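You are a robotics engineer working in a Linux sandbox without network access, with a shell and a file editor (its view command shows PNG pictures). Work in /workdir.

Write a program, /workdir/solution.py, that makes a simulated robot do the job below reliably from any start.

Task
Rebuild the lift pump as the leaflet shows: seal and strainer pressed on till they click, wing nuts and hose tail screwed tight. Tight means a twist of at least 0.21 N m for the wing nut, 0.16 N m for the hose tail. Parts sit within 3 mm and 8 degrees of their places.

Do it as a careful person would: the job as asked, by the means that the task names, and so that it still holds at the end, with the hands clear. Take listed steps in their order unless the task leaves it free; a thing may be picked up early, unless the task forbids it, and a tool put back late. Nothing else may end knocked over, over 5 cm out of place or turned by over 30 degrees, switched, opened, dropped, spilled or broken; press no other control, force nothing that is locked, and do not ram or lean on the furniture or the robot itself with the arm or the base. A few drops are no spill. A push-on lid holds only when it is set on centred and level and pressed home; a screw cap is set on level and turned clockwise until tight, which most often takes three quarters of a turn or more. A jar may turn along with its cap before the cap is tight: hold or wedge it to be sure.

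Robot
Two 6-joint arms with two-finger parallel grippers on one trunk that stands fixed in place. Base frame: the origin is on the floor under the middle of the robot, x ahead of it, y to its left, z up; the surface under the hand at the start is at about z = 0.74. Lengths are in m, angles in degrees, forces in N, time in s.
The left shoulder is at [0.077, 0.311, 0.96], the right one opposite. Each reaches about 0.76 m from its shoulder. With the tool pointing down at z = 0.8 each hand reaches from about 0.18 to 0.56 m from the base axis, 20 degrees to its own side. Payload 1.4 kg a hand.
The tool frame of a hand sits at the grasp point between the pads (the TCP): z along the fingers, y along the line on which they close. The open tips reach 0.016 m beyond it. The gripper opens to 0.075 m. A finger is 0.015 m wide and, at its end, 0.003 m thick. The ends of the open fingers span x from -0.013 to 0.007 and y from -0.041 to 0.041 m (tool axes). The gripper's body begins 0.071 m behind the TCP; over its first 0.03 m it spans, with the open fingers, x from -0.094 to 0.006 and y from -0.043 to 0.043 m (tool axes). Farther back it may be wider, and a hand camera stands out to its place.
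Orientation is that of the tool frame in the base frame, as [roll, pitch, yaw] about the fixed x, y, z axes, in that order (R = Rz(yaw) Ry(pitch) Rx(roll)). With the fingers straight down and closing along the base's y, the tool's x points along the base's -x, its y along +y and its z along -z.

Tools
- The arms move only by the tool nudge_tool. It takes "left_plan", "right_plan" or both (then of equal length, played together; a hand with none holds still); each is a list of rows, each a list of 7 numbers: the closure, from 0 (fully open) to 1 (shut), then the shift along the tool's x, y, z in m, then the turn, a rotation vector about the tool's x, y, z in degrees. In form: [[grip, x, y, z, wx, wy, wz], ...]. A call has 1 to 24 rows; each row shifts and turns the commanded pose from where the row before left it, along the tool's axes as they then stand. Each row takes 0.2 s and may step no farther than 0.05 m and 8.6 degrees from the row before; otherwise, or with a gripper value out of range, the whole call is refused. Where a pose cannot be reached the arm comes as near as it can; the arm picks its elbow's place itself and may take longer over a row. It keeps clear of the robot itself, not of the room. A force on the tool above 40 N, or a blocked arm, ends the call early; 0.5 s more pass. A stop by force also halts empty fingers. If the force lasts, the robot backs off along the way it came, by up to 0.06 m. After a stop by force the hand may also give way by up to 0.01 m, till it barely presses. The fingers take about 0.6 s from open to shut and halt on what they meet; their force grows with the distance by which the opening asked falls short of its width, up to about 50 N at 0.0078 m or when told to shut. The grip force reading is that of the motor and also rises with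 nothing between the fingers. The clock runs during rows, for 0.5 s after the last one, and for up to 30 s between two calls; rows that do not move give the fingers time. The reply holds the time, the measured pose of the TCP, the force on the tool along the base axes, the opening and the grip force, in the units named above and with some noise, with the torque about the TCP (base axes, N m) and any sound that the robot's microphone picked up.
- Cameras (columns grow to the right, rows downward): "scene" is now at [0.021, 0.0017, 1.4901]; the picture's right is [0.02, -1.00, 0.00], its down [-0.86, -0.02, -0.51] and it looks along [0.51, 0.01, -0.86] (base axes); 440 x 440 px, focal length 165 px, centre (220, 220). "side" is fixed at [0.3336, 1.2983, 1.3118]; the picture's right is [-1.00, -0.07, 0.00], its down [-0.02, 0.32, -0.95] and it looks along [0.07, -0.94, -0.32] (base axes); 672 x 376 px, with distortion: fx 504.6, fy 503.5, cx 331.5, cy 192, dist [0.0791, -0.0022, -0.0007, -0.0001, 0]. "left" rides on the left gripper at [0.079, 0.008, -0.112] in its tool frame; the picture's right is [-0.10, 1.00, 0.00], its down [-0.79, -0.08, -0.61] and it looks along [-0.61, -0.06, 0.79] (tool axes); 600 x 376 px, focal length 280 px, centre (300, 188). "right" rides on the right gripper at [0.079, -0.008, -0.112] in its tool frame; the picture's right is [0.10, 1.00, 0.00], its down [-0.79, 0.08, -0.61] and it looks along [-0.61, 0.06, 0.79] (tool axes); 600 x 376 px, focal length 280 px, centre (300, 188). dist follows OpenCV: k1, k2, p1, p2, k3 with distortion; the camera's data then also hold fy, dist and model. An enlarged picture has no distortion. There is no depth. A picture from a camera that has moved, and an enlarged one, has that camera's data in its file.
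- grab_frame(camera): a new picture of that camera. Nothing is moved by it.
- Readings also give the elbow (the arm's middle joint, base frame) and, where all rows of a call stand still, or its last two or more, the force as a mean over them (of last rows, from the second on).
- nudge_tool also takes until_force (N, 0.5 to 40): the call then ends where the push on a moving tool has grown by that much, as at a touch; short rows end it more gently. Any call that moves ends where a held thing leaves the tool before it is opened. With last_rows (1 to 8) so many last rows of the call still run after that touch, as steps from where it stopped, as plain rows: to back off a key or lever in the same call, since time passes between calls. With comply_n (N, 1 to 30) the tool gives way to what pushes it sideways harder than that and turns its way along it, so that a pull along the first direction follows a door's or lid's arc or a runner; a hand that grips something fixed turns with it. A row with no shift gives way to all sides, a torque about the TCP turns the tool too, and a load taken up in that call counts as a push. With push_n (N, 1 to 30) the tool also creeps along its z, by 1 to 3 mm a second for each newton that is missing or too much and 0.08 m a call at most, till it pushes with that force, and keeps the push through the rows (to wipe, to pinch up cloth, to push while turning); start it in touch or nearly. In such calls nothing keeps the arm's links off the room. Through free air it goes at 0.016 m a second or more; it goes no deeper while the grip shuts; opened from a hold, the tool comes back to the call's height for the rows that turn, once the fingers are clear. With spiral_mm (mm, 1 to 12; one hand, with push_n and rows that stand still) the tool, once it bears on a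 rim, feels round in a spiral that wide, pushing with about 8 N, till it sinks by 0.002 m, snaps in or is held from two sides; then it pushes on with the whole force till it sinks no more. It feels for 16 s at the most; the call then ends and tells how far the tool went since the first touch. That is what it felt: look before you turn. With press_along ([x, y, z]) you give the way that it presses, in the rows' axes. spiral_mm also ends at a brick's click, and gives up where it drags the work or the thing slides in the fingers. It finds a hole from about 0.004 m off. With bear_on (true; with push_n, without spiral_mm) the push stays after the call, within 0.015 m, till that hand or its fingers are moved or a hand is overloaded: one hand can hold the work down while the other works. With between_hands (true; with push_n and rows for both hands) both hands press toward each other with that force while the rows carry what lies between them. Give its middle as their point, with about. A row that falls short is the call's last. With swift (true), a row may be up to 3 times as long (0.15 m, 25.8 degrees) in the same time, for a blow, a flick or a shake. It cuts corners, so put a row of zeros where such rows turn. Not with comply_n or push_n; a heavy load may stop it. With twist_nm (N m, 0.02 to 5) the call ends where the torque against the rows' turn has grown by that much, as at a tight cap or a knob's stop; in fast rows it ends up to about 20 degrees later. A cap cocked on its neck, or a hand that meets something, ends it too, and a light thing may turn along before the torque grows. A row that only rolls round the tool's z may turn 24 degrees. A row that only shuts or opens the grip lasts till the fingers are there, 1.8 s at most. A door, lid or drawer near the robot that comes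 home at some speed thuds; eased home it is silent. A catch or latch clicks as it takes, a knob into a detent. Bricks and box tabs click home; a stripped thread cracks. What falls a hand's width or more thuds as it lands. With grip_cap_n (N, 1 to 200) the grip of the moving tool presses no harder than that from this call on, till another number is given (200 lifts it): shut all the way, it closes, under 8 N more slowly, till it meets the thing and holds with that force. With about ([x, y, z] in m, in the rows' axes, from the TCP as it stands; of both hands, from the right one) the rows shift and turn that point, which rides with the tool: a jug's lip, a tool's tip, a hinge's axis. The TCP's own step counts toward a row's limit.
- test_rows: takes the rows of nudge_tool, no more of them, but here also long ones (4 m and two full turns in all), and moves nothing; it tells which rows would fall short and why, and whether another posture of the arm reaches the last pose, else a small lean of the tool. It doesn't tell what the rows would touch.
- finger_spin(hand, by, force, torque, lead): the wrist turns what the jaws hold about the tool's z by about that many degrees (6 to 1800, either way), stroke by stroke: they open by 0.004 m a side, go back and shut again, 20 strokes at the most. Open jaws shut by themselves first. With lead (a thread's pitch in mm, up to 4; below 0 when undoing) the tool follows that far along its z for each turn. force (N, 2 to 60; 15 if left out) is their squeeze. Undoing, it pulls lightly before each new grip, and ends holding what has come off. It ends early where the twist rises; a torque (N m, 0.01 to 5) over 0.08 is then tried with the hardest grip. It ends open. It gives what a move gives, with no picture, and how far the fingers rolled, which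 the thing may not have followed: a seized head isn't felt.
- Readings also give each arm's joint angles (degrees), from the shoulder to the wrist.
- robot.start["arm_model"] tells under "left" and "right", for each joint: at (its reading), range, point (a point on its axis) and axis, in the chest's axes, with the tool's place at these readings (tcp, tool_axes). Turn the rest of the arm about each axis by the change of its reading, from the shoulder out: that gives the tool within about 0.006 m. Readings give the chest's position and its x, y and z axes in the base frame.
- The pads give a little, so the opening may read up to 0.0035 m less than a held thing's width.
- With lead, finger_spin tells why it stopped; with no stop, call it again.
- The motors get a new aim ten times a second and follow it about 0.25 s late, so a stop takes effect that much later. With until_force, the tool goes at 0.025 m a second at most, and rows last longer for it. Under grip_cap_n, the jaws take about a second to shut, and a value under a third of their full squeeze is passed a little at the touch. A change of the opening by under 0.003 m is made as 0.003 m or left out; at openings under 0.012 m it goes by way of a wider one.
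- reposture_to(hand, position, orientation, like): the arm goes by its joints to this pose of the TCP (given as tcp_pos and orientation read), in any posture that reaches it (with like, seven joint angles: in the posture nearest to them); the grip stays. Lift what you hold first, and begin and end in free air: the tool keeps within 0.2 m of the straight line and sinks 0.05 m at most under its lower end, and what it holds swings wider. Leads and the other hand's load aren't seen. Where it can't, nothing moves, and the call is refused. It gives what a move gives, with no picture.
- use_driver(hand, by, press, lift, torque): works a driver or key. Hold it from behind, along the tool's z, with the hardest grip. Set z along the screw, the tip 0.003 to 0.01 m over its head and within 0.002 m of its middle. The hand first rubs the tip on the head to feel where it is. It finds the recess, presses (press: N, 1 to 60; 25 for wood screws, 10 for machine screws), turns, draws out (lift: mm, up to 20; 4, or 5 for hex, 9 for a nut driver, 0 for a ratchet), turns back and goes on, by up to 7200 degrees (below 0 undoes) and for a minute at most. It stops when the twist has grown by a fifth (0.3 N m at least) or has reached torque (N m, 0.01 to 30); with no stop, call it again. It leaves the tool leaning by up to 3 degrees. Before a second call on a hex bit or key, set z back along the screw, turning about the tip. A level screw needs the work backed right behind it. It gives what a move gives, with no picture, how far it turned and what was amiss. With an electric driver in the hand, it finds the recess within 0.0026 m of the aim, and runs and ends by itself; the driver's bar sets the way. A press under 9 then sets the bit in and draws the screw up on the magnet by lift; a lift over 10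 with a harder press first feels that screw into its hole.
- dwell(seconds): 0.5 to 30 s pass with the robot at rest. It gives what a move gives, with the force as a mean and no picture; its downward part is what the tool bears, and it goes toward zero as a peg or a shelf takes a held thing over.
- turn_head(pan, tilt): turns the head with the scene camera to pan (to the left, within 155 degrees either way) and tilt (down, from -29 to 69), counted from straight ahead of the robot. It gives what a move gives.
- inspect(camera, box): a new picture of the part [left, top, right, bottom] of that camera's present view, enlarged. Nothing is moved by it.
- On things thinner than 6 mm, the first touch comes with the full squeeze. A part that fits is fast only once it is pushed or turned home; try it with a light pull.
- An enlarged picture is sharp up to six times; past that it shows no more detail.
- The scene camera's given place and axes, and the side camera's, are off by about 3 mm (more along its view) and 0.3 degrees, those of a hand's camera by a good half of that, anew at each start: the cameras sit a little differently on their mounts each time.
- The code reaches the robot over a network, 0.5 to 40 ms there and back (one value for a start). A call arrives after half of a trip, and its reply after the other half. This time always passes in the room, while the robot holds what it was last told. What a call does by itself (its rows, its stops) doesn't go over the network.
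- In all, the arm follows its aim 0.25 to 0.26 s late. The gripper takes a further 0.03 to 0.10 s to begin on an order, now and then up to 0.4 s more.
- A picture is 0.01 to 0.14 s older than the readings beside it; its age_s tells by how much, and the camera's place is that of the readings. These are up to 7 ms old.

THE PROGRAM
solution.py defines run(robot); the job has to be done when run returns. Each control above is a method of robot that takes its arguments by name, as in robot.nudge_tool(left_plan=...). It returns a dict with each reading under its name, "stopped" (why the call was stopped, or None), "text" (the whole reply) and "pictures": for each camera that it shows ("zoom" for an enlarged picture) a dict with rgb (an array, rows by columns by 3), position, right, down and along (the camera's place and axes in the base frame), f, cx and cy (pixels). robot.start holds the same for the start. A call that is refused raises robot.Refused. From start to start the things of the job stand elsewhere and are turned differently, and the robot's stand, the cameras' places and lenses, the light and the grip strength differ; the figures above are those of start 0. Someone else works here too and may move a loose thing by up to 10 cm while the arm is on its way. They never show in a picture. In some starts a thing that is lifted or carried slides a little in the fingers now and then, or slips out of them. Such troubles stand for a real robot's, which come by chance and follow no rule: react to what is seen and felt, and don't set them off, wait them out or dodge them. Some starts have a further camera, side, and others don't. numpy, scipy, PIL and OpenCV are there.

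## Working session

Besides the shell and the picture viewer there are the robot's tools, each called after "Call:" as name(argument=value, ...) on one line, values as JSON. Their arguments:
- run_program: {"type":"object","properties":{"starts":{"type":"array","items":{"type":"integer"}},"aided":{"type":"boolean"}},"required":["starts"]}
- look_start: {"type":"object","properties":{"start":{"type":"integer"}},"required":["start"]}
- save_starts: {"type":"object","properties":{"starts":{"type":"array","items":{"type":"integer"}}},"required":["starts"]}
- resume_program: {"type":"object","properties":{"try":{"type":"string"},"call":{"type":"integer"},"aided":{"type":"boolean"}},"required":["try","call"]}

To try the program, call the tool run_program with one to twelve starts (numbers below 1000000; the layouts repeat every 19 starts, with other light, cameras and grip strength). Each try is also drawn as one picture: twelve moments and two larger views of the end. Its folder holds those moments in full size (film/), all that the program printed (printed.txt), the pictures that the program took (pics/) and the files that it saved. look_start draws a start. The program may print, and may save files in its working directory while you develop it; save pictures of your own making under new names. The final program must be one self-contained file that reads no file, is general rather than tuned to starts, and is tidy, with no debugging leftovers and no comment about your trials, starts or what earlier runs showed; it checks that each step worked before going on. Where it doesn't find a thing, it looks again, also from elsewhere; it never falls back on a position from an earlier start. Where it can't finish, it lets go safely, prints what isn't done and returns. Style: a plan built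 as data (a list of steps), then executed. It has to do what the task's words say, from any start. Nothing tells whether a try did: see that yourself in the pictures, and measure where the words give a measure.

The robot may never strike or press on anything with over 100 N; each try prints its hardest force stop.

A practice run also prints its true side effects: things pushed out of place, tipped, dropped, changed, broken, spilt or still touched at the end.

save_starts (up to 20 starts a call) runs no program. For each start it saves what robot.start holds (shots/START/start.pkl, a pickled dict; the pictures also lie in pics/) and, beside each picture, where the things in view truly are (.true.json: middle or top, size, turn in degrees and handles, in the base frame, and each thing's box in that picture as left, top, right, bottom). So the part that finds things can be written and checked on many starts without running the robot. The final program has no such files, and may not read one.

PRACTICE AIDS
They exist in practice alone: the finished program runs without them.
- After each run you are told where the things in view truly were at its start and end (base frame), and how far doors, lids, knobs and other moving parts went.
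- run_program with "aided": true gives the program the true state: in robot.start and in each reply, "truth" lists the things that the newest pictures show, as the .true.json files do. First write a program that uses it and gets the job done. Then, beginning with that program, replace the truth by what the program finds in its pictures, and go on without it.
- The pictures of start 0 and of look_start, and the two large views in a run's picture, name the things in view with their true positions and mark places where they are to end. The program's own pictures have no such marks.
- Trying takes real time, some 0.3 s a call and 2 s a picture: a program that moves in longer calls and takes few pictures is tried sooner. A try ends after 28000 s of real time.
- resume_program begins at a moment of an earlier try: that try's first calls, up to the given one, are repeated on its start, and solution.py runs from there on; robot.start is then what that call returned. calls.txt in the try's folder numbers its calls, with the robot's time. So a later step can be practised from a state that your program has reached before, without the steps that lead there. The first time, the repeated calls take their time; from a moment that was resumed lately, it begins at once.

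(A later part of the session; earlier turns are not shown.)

View /workdir/pics/m.png

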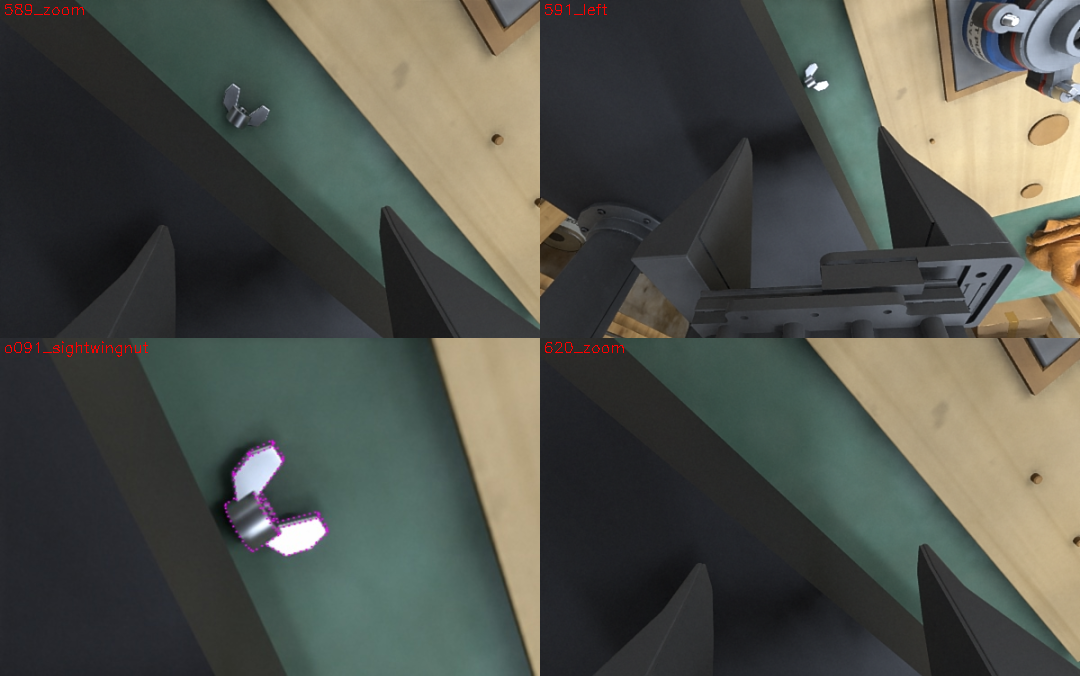

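```bash
cd /workdir; wc -l dev/{geo,vis,kin,models,arm,plan,find,job}.py; cat dev/job.py
```

```text
  243 dev/geo.py
  188 dev/vis.py
   77 dev/kin.py
  180 dev/models.py
  235 dev/arm.py
  325 dev/plan.py
  199 dev/find.py
  583 dev/job.py
 2030 total


# ---------------------------------------------------------------- the plan

# Heights of the part's foot over the board: where it first meets the pump (entry), below which it is surely on
# (caught), where the hand lets go (release) and where it ends (seat). press: the fingertips' opening to press it
# home with; click: it has to click; twist: the least torque at which it is tight.
Step = collections.namedtuple('Step', 'part place entry caught release seat press click twist', defaults=(0, False, 0))

PLAN = [
    Step(SEAL, (0, 0), 79, 76, 61, 56.4, press=12, click=True),
    Step(IMPELLER, (0, 0), 79, 76.5, 73, 64.7, press=9),
    Step(GASKET, (0, 0), STUD_TOP, 81, 69, 66.2),
    Step(COVER, (0, 0), STUD_TOP, 81, 71, 70),
    *[Step(NUT, polar(STUD_CIRCLE, a)[:2], STUD_TOP, 84.8, 83.5, 76.5, twist=0.21) for a in STUDS],
    Step(STRAINER, (0, 0), 93.5, 90.5, 85.5, 83.5, press=8, click=True),
    Step(POPPET, OUTLET, 84.1, 80, 66, 60),
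    Step(TAIL, OUTLET, 98, 83.4, 82, 76.4, twist=0.16),
]

TRIES = 8
TURNING_OPENING = 42


# ---------------------------------------------------------------- moving and looking

class Crew:
    """Both arms and the cameras at the bench."""

    def __init__(self, robot):
        self.robot, self.arms = robot, [Arm(robot, hand) for hand in ('left', 'right')]
        self.bench = self.scene_fix = self.scene_eye = None
        self.todo, self.begun, self.runners_up = list(PLAN), False, []

    def balls(self, arm):
        balls = hand_balls(round(arm.opening))
        if arm.held:
            points = apply(arm.held.T, arm.held.part.points[::5])
            balls = np.vstack([balls, np.c_[points, np.zeros(len(points))]])
        return balls

    def parking(self, arm):
        side = np.sign(arm.chain.base[1, 3])
        return tool_pose((290, side * 370, 985), side * 17, 15)

    def is_parked(self, arm):
        return norm(gap(arm.tool(), self.parking(arm))) < 30

    def park(self, *arms):
        for arm in arms:
            if not self.is_parked(arm):
                self.swing(arm, self.parking(arm))

    def swing(self, arm, T):
        """Take the hand to T through free air; the turret arrives slowly, for it has play."""
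        arm.regain()
        goal = arm.joints(T)
        short = np.eye(6)[0] * np.clip(goal[0] - arm.q[0], -1, 1)
        way = self.bench.route(arm, goal - short, self.balls(arm)) if self.bench else [goal - short]
        arm.follow([*way, goal - short, goal - short / 2, goal])

    def travel(self, arm, T):
        self.park(*[other for other in self.arms if other is not arm])
        try:
            self.swing(arm, T)
        except Trouble:
            self.bench.mishaps.append(T)
            raise

    def rise(self, arm, opening=None):
        """Go straight up, letting go first if an opening is given."""
        if opening:
            arm.held = None
            arm.grip(opening)
        arm.regain()
        above = shifted(arm.tool(), (HOVER - 5) * EZ)
        if arm.held and STAND.distance(apply(above @ arm.held.T, arm.held.part.points)).min() < 12:
            above = shifted(above, 15 * EX)
        if arm.chain.leeway(arm.rough_joints(above)) > 0:
            arm.glide(above)
        else:
            arm.follow([arm.q - 5 * np.eye(6)[1]])

    def occluders(self, arm):
        """What may hide things from the arm's camera."""
        tool = arm.tool()
        others = [(hand_shape(arm.opening), tool), *self.bench.scenery()]
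        return others + ([(arm.held.part.shape, tool @ arm.held.T)] if arm.held else [])

    def sight_kit(self, arm, wide=False):
        """Correct the arm's idea of its place by a look at the pump, and if wide at the whole board."""
        pump = apply(self.bench.board, 45 * EZ)
        pictures = [arm.look()] if wide else []
        if not wide or pictures[0].contains(pump, 30):
            pictures.append(arm.look(pump, 75))
        return arm.learn(pictures, KIT, self.bench.board, arm.camera, self.occluders(arm))

    def viewpoint(self, arm, point, yaw, tilt, distance):
        """The tool pose from which the camera sees point just beyond the fingertips."""
        camera = tool_pose((0, 0, 0), yaw, tilt) @ arm.lens
        return tool_pose(point - distance * camera[:3, :3] @ unit(np.array([0, -0.33, 1])) - camera[:3, 3], yaw, tilt)

    def calibrate(self, arm):
        """Learn where the arm's camera and fingers truly are, from the fingers and the pump as it sees them."""
        target = apply(self.bench.board, 50 * EZ)
        ahead = bearing(target - arm.chain.base[:3, 3])
        side, good = np.sign(arm.chain.base[1, 3]), 0
        for turn, tilt, distance in [(0, 15, 270), (-50, 30, 240), (0, 45, 260), (55, 15, 230), (-85, -5, 240),
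                                     (20, 30, 250), (-25, 20, 250)]:
            views = [self.viewpoint(arm, target, ahead + side * turn * (1 - tame), tilt + (40 - tilt) * tame, distance)
                     for tame in (0, 0.2, 0.4, 0.6)]
            views = [T for T in views if arm.chain.leeway(arm.rough_joints(T)) > 2 and self.bench.clearance(arm, self.balls(arm), T) > 20]
            if not views:
                continue
            self.travel(arm, views[0])
            if not good:
                arm.learn([arm.look(apply(arm.tool(), (0, 0, 2)), 36)], open_fingers(), np.eye(4), arm.mount)
            good += self.sight_kit(arm, wide=True)
            if good == 4:
                break
        if good < 3:
            raise Trouble('the %s camera does not find the pump' % arm.hand)
        arm.wood = wood_colour(arm.look(), self.bench.board, self.occluders(arm))

    def go_and_see(self, points):
        """Bring a hand's camera to where it has a clear view of the points; that arm, or None."""
        bench, point, points = self.bench, points.mean(0), points[::len(points) // 40 + 1]
        views = [(arm, self.viewpoint(arm, point, bearing(point - arm.chain.base[:3, 3]) + turn, tilt, 215 + back), back)
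                 for arm in self.arms for turn in range(-120, 121, 20) for tilt in range(-20, 61, 10) for back in (0, 35, 70)]
        costs = np.array([bench.effort(arm, T) + tool_tilt(T) / 15 + self.is_parked(arm) + back / 12 for arm, T, back in views])
        least, best = np.inf, None
        for k, in cheapest(costs, len(costs)):
            if costs[k] > least:
                break
            arm, T, _ = views[k]
            hidden = bench.unseen(points, (T @ arm.lens)[:3, 3]).mean()
            cost = costs[k] + 15 * hidden + 60 * hidden ** 3
            if cost < least and bench.clearance(arm, hand_balls(FULL_OPENING), T) > 15:
                least, best = cost, (arm, T)
        if best:
            arm, T = best
            if arm.opening < FULL_OPENING - 20:
                arm.grip(FULL_OPENING)
            self.travel(arm, T)
            return arm

    def survey(self):
        """Find the kit, the clutter and the parts that are still loose with the scene camera."""
        self.park(*self.arms)
        picture, bench = overview(self.robot), self.bench
        if bench:
            picture.at = self.scene_fix @ picture.at
        others = [(thing.part.shape, thing.T) for thing in bench.built] if bench else []
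        seen = find_board(picture, others)
        board = pose((*seen[:2, 3], BOARD_TOP)) @ spin(bearing(seen[:3, 0]))
        if not bench:
            bench, self.scene_fix = Bench(board), board @ inv(seen)
            picture.at = self.scene_fix @ picture.at
        elif norm(gap(bench.board, board) * (1, 1, 0, 0, 0, 4)) > 2.5:
            bench.move_board(board)
        leaflet = find_leaflet(picture, bench.board)
        if leaflet is None and bench.leaflet is None:
            raise Trouble('the leaflet is not to be seen')
        bench.leaflet = bench.leaflet if leaflet is None else leaflet
        picture.wood = wood_colour(picture, bench.board)
        bench.map_table(picture)
        others = [(PUMP, bench.board), *bench.scenery()]
        self.bench, self.scene_eye, bench.loose, self.runners_up = bench, picture.at[:3, 3], [], []
        for part in PARTS:
            count = sum(step.part is part for step in self.todo)
            if count:
                pixels = blobs(bench, picture, part, others)[:count + 2]
                found = [Thing(part, sighting.T) for sighting in spot(bench, picture, part, others, pixels)]
                bench.loose += found[:count]
                self.runners_up += found[count:]
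                others += [(part.shape, thing.T) for thing in found[:count]]

    def sight(self, arm, thing, reach, anyhow=False):
        """Find a loose thing anew within reach of its place: lying much as it did, or else anyhow."""
        bench, part = self.bench, thing.part
        picture, others = arm.look(thing.middle, part.radius + reach), self.occluders(arm) + [(PUMP, bench.board)]
        found = [identify(bench, picture, part, [thing.T], min(reach, 10), others)]
        if anyhow:
            pixels = sorted(blobs(bench, picture, part, others)[:3], key=lambda uv: norm(uv - picture.project(thing.middle)))
            found += spot(bench, picture, part, others, pixels[:1])
        best = max(found, key=lambda sighting: sighting.score)
        if best.share < 0.2 or best.share + best.merit < 0.87:
            return False
        thing.T = read_marks(picture, part, best.T) if anyhow else best.T
        return True

    def sight_held(self, arm, slack=1.0):
        """Measure how the held part sits between the fingers, slack scaling how far it may have slid; whether it is seen."""
        held = arm.held
        if arm.opening < 3:
            raise Trouble('the %s is not in the hand' % held.part.name)
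        picture = arm.look(apply(arm.tool(), held.middle), held.part.radius + 8).but(at=arm.mount())
        spot, lever = held.grasp.spot, np.eye(6)
        lever[:3, 3:] = np.radians(np.cross(np.eye(3), held.T[:3, 3] - spot)).T
        for slack in (slack, 4):
            doubt = spread((slack, 0.5, slack), (2, 3 * slack, 2)) + spread(0, (0, 0, 3 * slack), held.T[:3, :3])
            swings = np.arange(-2, 3) * 3 * slack if held.part.period > 15 else [0]
            guesses = [turned(held.T, spot, held.T[:3, 2] * a + EY * b) for a in swings for b in np.arange(-1, 2) * 4 * slack]
            result = trace(picture, held.part, guesses, 2 * slack, lever @ doubt @ lever.T, [(hand_shape(arm.opening), np.eye(4))])
            if result.share > 0.3:
                held.T = result.T
                return True
        return False

    def sweep(self):
        """Pictures of the whole table by the hands' cameras, with the arm; first of what the scene camera cannot see."""
        bench = self.bench
        P = bench.MAP[4::2, ::2].reshape(-1, 3)
        P = P[bench.on_table(P) & (bench.from_clutter(P) > 0) & (P[:, 0] < 720)]
        P[:, 2] = bench.ground(P) + 5
        P = P[~LEAFLET.hides(P, self.scene_eye, bench.leaflet) & (bench.gaps(P) > 4)]
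        patch = norm(P[:, None] - grid(range(185, 700, 120), range(-420, 421, 140), [TABLE_TOP]).reshape(-1, 3)).argmin(1)
        urge = bench.unseen(P, self.scene_eye) * np.exp(-(P[:, 1] / 400) ** 2) + 0.02
        for _ in range(36):
            group = patch == np.bincount(patch, urge).argmax()
            if urge[group].sum() < 0.3:
                return
            group &= urge > urge[group].max() / 3
            urge[group] /= 4
            arm = self.go_and_see(P[group])
            if arm:
                picture = arm.look(P[group].mean(0), 110)
                near = picture.contains(P, 25) & (norm(P - picture.at[:3, 3]) < 340)
                urge[near & ~picture.hidden(P, self.occluders(arm) + [(PUMP, bench.board)])] = 0
                yield arm, picture

    def candidates(self, part):
        """Things that may be the part: those known, those in a new overview, then those that a hand's camera turns up."""
        bench = self.bench
        yield from [thing for thing in bench.loose if thing.part is part][:1]
        self.survey()
        yield from [thing for thing in bench.loose + self.runners_up if thing.part is part]
        for arm, picture in self.sweep():
            others = self.occluders(arm) + [(PUMP, bench.board)] + [(thing.part.shape, thing.T) for thing in bench.loose]
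            for sighting in spot(bench, picture, part, others, blobs(bench, picture, part, others)[:2]):
                if sighting.merit > 0.6:
                    yield Thing(part, sighting.T)

    def locate(self, part):
        """A loose part of that kind, seen from close by."""
        bench = self.bench
        for thing in self.candidates(part):
            bench.loose = [other for other in bench.loose if other is not thing]
            arm = self.go_and_see(thing.crown)
            if not arm:
                continue
            self.sight_kit(arm, wide=True)
            if self.sight(arm, thing, 28, anyhow=True):
                bench.loose = [thing] + [other for other in bench.loose if norm(other.middle - thing.middle) > 12]
                return thing
        raise Trouble('no %s is to be found' % part.name)


# ---------------------------------------------------------------- the assembly

class Job(Crew):
    def seat(self, step, height=None):
        return self.bench.board @ pose((*step.place, height or step.seat))

    def errand(self):
        """What the planner needs to know of the present step."""
        step = self.todo[0]
        return self.bench, self.arms, self.seat(step, step.release), bool(step.twist)

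    def reach_for(self, thing):
        """Bring an open hand over the thing, ready for the Move that is returned."""
        move = next_move(*self.errand(), thing)
        for _ in range(4):
            if not move:
                raise Trouble('the %s cannot be got at' % thing.part.name)
            move.arm.grip(move.opening)
            self.travel(move.arm, shifted(move.start, HOVER * EZ))
            blind = self.bench.unseen(thing.crown, move.arm.camera()[:3, 3]).mean() > 0.5
            if not (blind or self.sight(move.arm, thing, 8) or self.sight(move.arm, thing, 20, anyhow=True)):
                self.bench.mishaps.append(move.start)
                raise Trouble('the %s is not where it was' % thing.part.name)
            old, move = move, next_move(*self.errand(), thing, near=move.start)
            if move and move.arm is old.arm and norm(gap(old.start, move.start)) < 20:
                if abs(move.opening - old.opening) > 2:
                    move.arm.grip(move.opening)
                return move
        raise Trouble('the place of the %s stays in doubt' % thing.part.name)

    def take(self, thing, move):
        """Grip the thing from the hover above it and lift it; whether it is seen to sit well in the hand."""
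        arm, grasp, planned = move.arm, move.grasp, thing.middle
        self.bench.mishaps.append(move.start)
        arm.glide(shifted(move.start, 22 * EZ))
        arm.glide(move.start, step=8)
        self.sight(arm, thing, 4)
        start = shifted(move.start, np.clip(thing.middle - planned, -4, 4))
        if norm(gap(arm.tool(), start)[:3]) > 1.5:
            arm.glide(start)
        arm.grip(0)
        if arm.opening < 3:
            raise Trouble('the fingers missed the %s' % thing.part.name)
        T = inv(grasp.T) if -6 < arm.opening - grasp.width < 4 else thing.part.pinched(inv(grasp.T), arm.opening)
        arm.held = Thing(thing.part, inv(grasp.T) if T is None else T, grasp)
        self.bench.loose.remove(thing)
        self.rise(arm)
        if not self.sight_held(arm, 2) or T is None:
            return False
        self.bench.mishaps.pop()
        return True

    def set_down(self, arm):
        """Put what the arm holds on a free spot."""
        held, T = arm.held, set_down_pose(self.bench, arm, functools.partial(choose, *self.errand(), tries=200))
        self.travel(arm, shifted(T, 25 * EZ))
        self.sight_kit(arm, wide=True)
        arm.glide(T, step=6)
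        arm.lower(2)
        arm.relax()
        self.bench.loose.insert(0, Thing(held.part, held.part.settled(T @ held.T)))
        self.rise(arm, min(held.grasp.width + 16, FULL_OPENING))

    def fitting_pose(self, arm, step, like=None):
        """The tool pose at which the held part is on its place, to be let go: one near like, or the best; or None."""
        held, seat = arm.held, self.seat(step, step.release)
        spins = np.array([spin(a) for a in range(0, 360, 2)]) if step.twist or held.part.period == 15 else held.part.spins
        T = seat @ spins @ inv(held.T)
        if like is not None:
            return T[turn_between(T, like).argmin()]
        opening = release_opening(held.grasp)
        if step.twist:
            low, high = free_turn(self.bench, arm, seat, inv(held.T), opening)
            return seat @ spin(high - 5) @ inv(held.T) if high - low > 50 else None
        for k in cheapest(self.bench.effort(arm, T)):
            if self.bench.clearance(arm, hand_balls(opening), T[k]) > -1:
                return T[k]

    def feel_in(self, arm, T):
        """Lower the tool past T, stirring it if it is held up on a rim; whether it got there."""
        arm.lower(arm.tool()[2, 3] - T[2, 3] + 3.5)
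        for radius in (4, 6, 8):
            if arm.tool()[2, 3] < T[2, 3]:
                break
            ring = [polar(radius, a, -4) for a in range(0, 451, 45)]
            arm.run([arm.joints(shifted(T, d)) for d in [*ring, -5 * EZ]])
        return arm.tool()[2, 3] < T[2, 3]

    def put_on(self, arm, step):
        """Put the held part on its place and let go; False if it is held so that it cannot go there."""
        def at(height):
            return shifted(T, (height - step.release) * EZ)

        for _ in range(4):
            T = self.fitting_pose(arm, step)
            if T is None:
                return False
            self.travel(arm, at(step.entry + 22))
            self.begun = True
            for height in (step.entry + 9, step.entry + 3):
                self.sight_kit(arm)
                if not self.sight_held(arm):
                    raise Trouble('the %s sits oddly in the hand' % step.part.name)
                T = self.fitting_pose(arm, step, like=T)
                (arm.glide if height > step.entry + 5 else arm.settle)(at(height))
            if self.feel_in(arm, at(step.caught)):
                break
            arm.glide(at(step.entry + 22))
        else:
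            raise Trouble('the %s does not go on' % step.part.name)
        if step.twist:
            self.start_thread(arm, step, T)
        else:
            arm.lower(arm.tool(arm.aim)[2, 3] - T[2, 3] + 3)
        self.rise(arm, release_opening(arm.held.grasp))
        return True

    def start_thread(self, arm, step, T):
        """Turn the held part on as far as the wrist goes, bearing on it lightly."""
        seat = self.seat(step, step.release)
        low, _ = free_turn(self.bench, arm, seat, inv(seat) @ T, release_opening(arm.held.grasp))
        sweep = (-low) % 360
        path = [arm.joints(turned(T, seat[:3, 3], -a * EZ)) for a in np.linspace(0, sweep, int(sweep / 12) + 2)[1:]]
        arm.run(arm.ahead(path + arm.lead(-2.5 * EZ)), 2)

    def find_on_seat(self, arm, step):
        """The step's part as the arm's camera sees it on its place, home or not; None if it is not there."""
        part, heights = step.part, np.linspace(step.seat, step.caught, int((step.caught - step.seat) / 6) + 2)
        self.sight_kit(arm)
        picture = arm.look(apply(self.seat(step, heights.mean()), part.middle), part.radius + 14)
        guesses = [self.seat(step, z) @ spin(a) for z in heights for a in (range(0, 180, 10) if part is NUT else [0])]
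        others = self.occluders(arm) + [(PUMP, self.bench.board)]
        result = trace(picture, part, guesses, 4, spread((0.4, 0.4, 4), (2, 2, 8)), others)
        off = gap(self.seat(step), result.T)
        if result.share > 0.22 and norm(off[:2]) < 2.5 and off[2] > -3 and angle_between(result.T[:3, 2], EZ) < 12:
            return Thing(part, result.T)

    def height(self, thing):
        return thing.T[2, 3] - BOARD_TOP

    def has_clicked(self):
        return any(sound in arm.heard for arm in self.arms for sound in ('snap', 'click'))

    def press(self, step, thing, most):
        """Press the part home with two fingertips, ever harder, till it clicks or with the force most."""
        bench, top = self.bench, apply(self.seat(step), 2 * step.part.middle)
        ways = [(arm, tool_pose(top, bearing(top - arm.chain.base[:3, 3]) + turn, tilt) @ pose((-5.5, 0, -16)))
                for arm in self.arms for turn in range(-60, 61, 15) for tilt in range(15, 46, 5)]
        costs = np.array([bench.effort(arm, T) + self.is_parked(arm) for arm, T in ways])
        ways = [ways[k] for k, in cheapest(costs, 60)]
        free = [(arm, T) for arm, T in ways if bench.clearance(arm, hand_balls(step.press), T) > 1]
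        if not free:
            raise Trouble('there is no room to press the %s' % step.part.name)
        (arm, T), touch = free[0], self.height(thing) - step.seat
        clear = max(touch, step.entry + BOARD_TOP - top[2])
        self.travel(arm, shifted(T, (clear + 20) * EZ))
        arm.grip(step.press)
        self.sight_kit(arm)
        arm.settle(shifted(T, (clear + 3) * EZ))
        if not self.feel_in(arm, shifted(T, max(touch + 2, clear - 3) * EZ)):
            raise Trouble('the fingertips do not reach the %s' % step.part.name)
        arm.lower(arm.tool(arm.aim)[2, 3] - T[2, 3] - touch + 5)
        try:
            for force in range(most % 5 + 5, most + 1, 5):
                arm.run([arm.q + arm.lead(-force * EZ)], 0.4)
                if step.click and self.has_clicked():
                    break
        except Stopped:
            pass
        arm.relax()
        self.rise(arm)
        arm.grip(FULL_OPENING - 15)
        return arm

    def screw(self, step, thing):
        """Turn the part, looking at it before each stroke, till it has proved tight in two different grips."""
        seat, ways = self.seat(step), []
        for arm in self.arms:
            for tilt in range(10, 56, 5):
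                hold = tool_pose(7.5 * EZ, 0, tilt) @ pose((1.5 - min(tilt, 45) / 8, 0, -13))
                low, high = free_turn(self.bench, arm, shifted(seat, 3 * EZ), hold, TURNING_OPENING)
                stroke = min(high - low, 215)
                worth = 0.4 * stroke + 60 * ((stroke + 6) // 90) - abs(tilt - 17) - 15 * self.is_parked(arm)
                ways.append((worth, arm, hold, low, high))
        _, arm, hold, low, high = max(ways, key=lambda way: way[0])
        if high - low < 75:
            raise Trouble('there is no room to turn the %s' % step.part.name)

        def tool(yaw, lift=0.0):
            return shifted(seat, (rest + lift) * EZ) @ spin(yaw) @ hold

        def arc(start, end, lift=0.0):
            return [arm.joints(tool(yaw, lift)) for yaw in np.linspace(start, end, int(abs(end - start) / 20) + 2)[1:]]

        rest = least = self.height(thing) - step.seat
        arm.grip(TURNING_OPENING)
        self.travel(arm, tool(high, 30))
        arm.glide(tool(high, 3))
        idle, firm, end = 0, 0, low
        while idle < 1300:
            thing = self.find_on_seat(arm, step)
            if not thing:
                raise Trouble('the %s is not on its thread' % step.part.name)
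            rest, start = self.height(thing) - step.seat, high
            gently = rest < 3 or firm
            if step.part is NUT:
                square = high - (high - bearing((inv(seat) @ thing.T)[:3, 0]) + 12) % 90 + 12
                start = min(high, square if gently and square > low + 35 else square + 12)
            if firm and start < end + 45 and start > low + 120:
                start -= 90
            idle, least = (0, rest) if rest < least - 0.5 else (idle + max(start - low, 90), least)
            grip = [*arc(high, start), arm.joints(tool(start)), 0]
            turn = list(arc(start, low) + arm.lead(-(2.5 if rest > step.release - step.seat - 1.5 else 0.5) * EZ))
            try:
                arm.run(arm.ahead(grip if gently else grip + turn), 3, squeeze=HARD if gently else 30)
                twist = self.tighten(arm, step, turn, firm) if gently else 0
            except Stopped:
                if arm.opening > 3:
                    raise
                twist = 0
                arm.let_go(TURNING_OPENING)
            firm = firm + (twist > step.twist + 0.05) if twist > step.twist - 0.05 else 0
            if firm == 2:
                self.rise(arm)
                return arm
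            end = low + (bearing((inv(seat) @ arm.tool() @ inv(hold))[:3, 0]) - low + 30) % 360 - 30
            arm.follow([TURNING_OPENING, arm.joints(tool(end, 3)), *arc(end, high, 3)], 3)
        raise Trouble('the %s does not screw down' % step.part.name)

    def tighten(self, arm, step, turn, firm):
        """Turn till the twist rises, unless the part was firm before, then in small steps till it is tight; the twist."""
        width, most = arm.opening, 0
        if not firm:
            with contextlib.suppress(Stopped):
                arm.run(arm.ahead(turn), 2, twist_nm=0.15)
                return 0
        T, axis = arm.tool(), self.seat(step)[:3, 3]
        with contextlib.suppress(Stopped):
            for angle in np.arange(3, min(turn_between(T, arm.tool(turn[-1])) + 8, 30 if firm else 50), 3.5):
                if most > step.twist + 0.13 or abs(arm.opening - width) > 1.5:
                    break
                arm.run([arm.joints(turned(T, axis, -angle * EZ))])
                most = max(most, arm.wringing())
        arm.let_go(TURNING_OPENING)
        return most

    def bring(self, step):
        """Fetch the step's part, turning it upright on the way if need be, and put it on its place; the arm that did."""
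        for _ in range(7):
            thing = self.locate(step.part)
            move = self.reach_for(thing)
            if self.take(thing, move) and move.direct and self.put_on(move.arm, step):
                return move.arm
            self.set_down(move.arm)
        raise Trouble('the %s does not come into a good grip' % step.part.name)

    def carry_out(self, step):
        """One step of the plan, or what is left of it."""
        part, thing = step.part, None
        if self.begun:
            arm = self.go_and_see(Thing(part, self.seat(step, step.caught)).crown)
            thing = arm and self.find_on_seat(arm, step)
        if not thing:
            for arm in self.arms:
                arm.heard = ''
            arm = self.bring(step)
            thing = self.find_on_seat(arm, step)
        if thing and step.twist:
            thing = self.find_on_seat(self.screw(step, thing), step)
        for most in (27, 31, 34) if step.press else ():
            if thing and (self.height(thing) > step.seat + 1.5 or step.click and not self.has_clicked()):
                thing = self.find_on_seat(self.press(step, thing, most), step)
        if not thing or self.height(thing) > step.seat + 2.2:
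            raise Trouble('the %s is not home' % part.name)
        self.bench.built.append(thing)
        self.todo, self.begun = self.todo[1:], False

    def get_ready(self, again):
        """Find everything and calibrate both arms; again means with the head turned otherwise."""
        self.bench = None
        self.robot.turn_head(pan=(0, 6, -6)[again % 3], tilt=(60, 55, 65)[again % 3])
        self.survey()
        for arm in self.arms:
            self.calibrate(arm)

    def recover(self):
        """Free both hands, whatever they were at, and park them."""
        for arm in self.arms:
            if self.is_parked(arm) and not arm.held:
                continue
            arm.relax()
            if not arm.held or arm.opening < 3:
                arm.held = None
                arm.grip(min(max(arm.opening + 12, 30), FULL_OPENING))
            if self.bench and self.bench.clearance(arm, self.balls(arm), arm.tool()) < 15:
                self.rise(arm)
            if arm.held:
                self.set_down(arm)
            self.park(arm)

    def persist(self, action):
        """Try an action, which is told how often it has failed, till it succeeds; whether it did."""
        for failures in range(TRIES):
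            try:
                if failures:
                    self.recover()
                action(failures)
                return True
            except Exception as trouble:
                print('Trouble:', trouble)
        return False

    def work(self):
        going = self.persist(self.get_ready)
        while going and self.todo:
            going = self.persist(lambda failures: self.carry_out(self.todo[0]))
        self.persist(lambda failures: self.recover())
        if self.todo:
            print('Not done:', ', '.join(step.part.name for step in self.todo))
        else:
            print('The pump is rebuilt.')


def run(robot):
    Job(robot).work()
```

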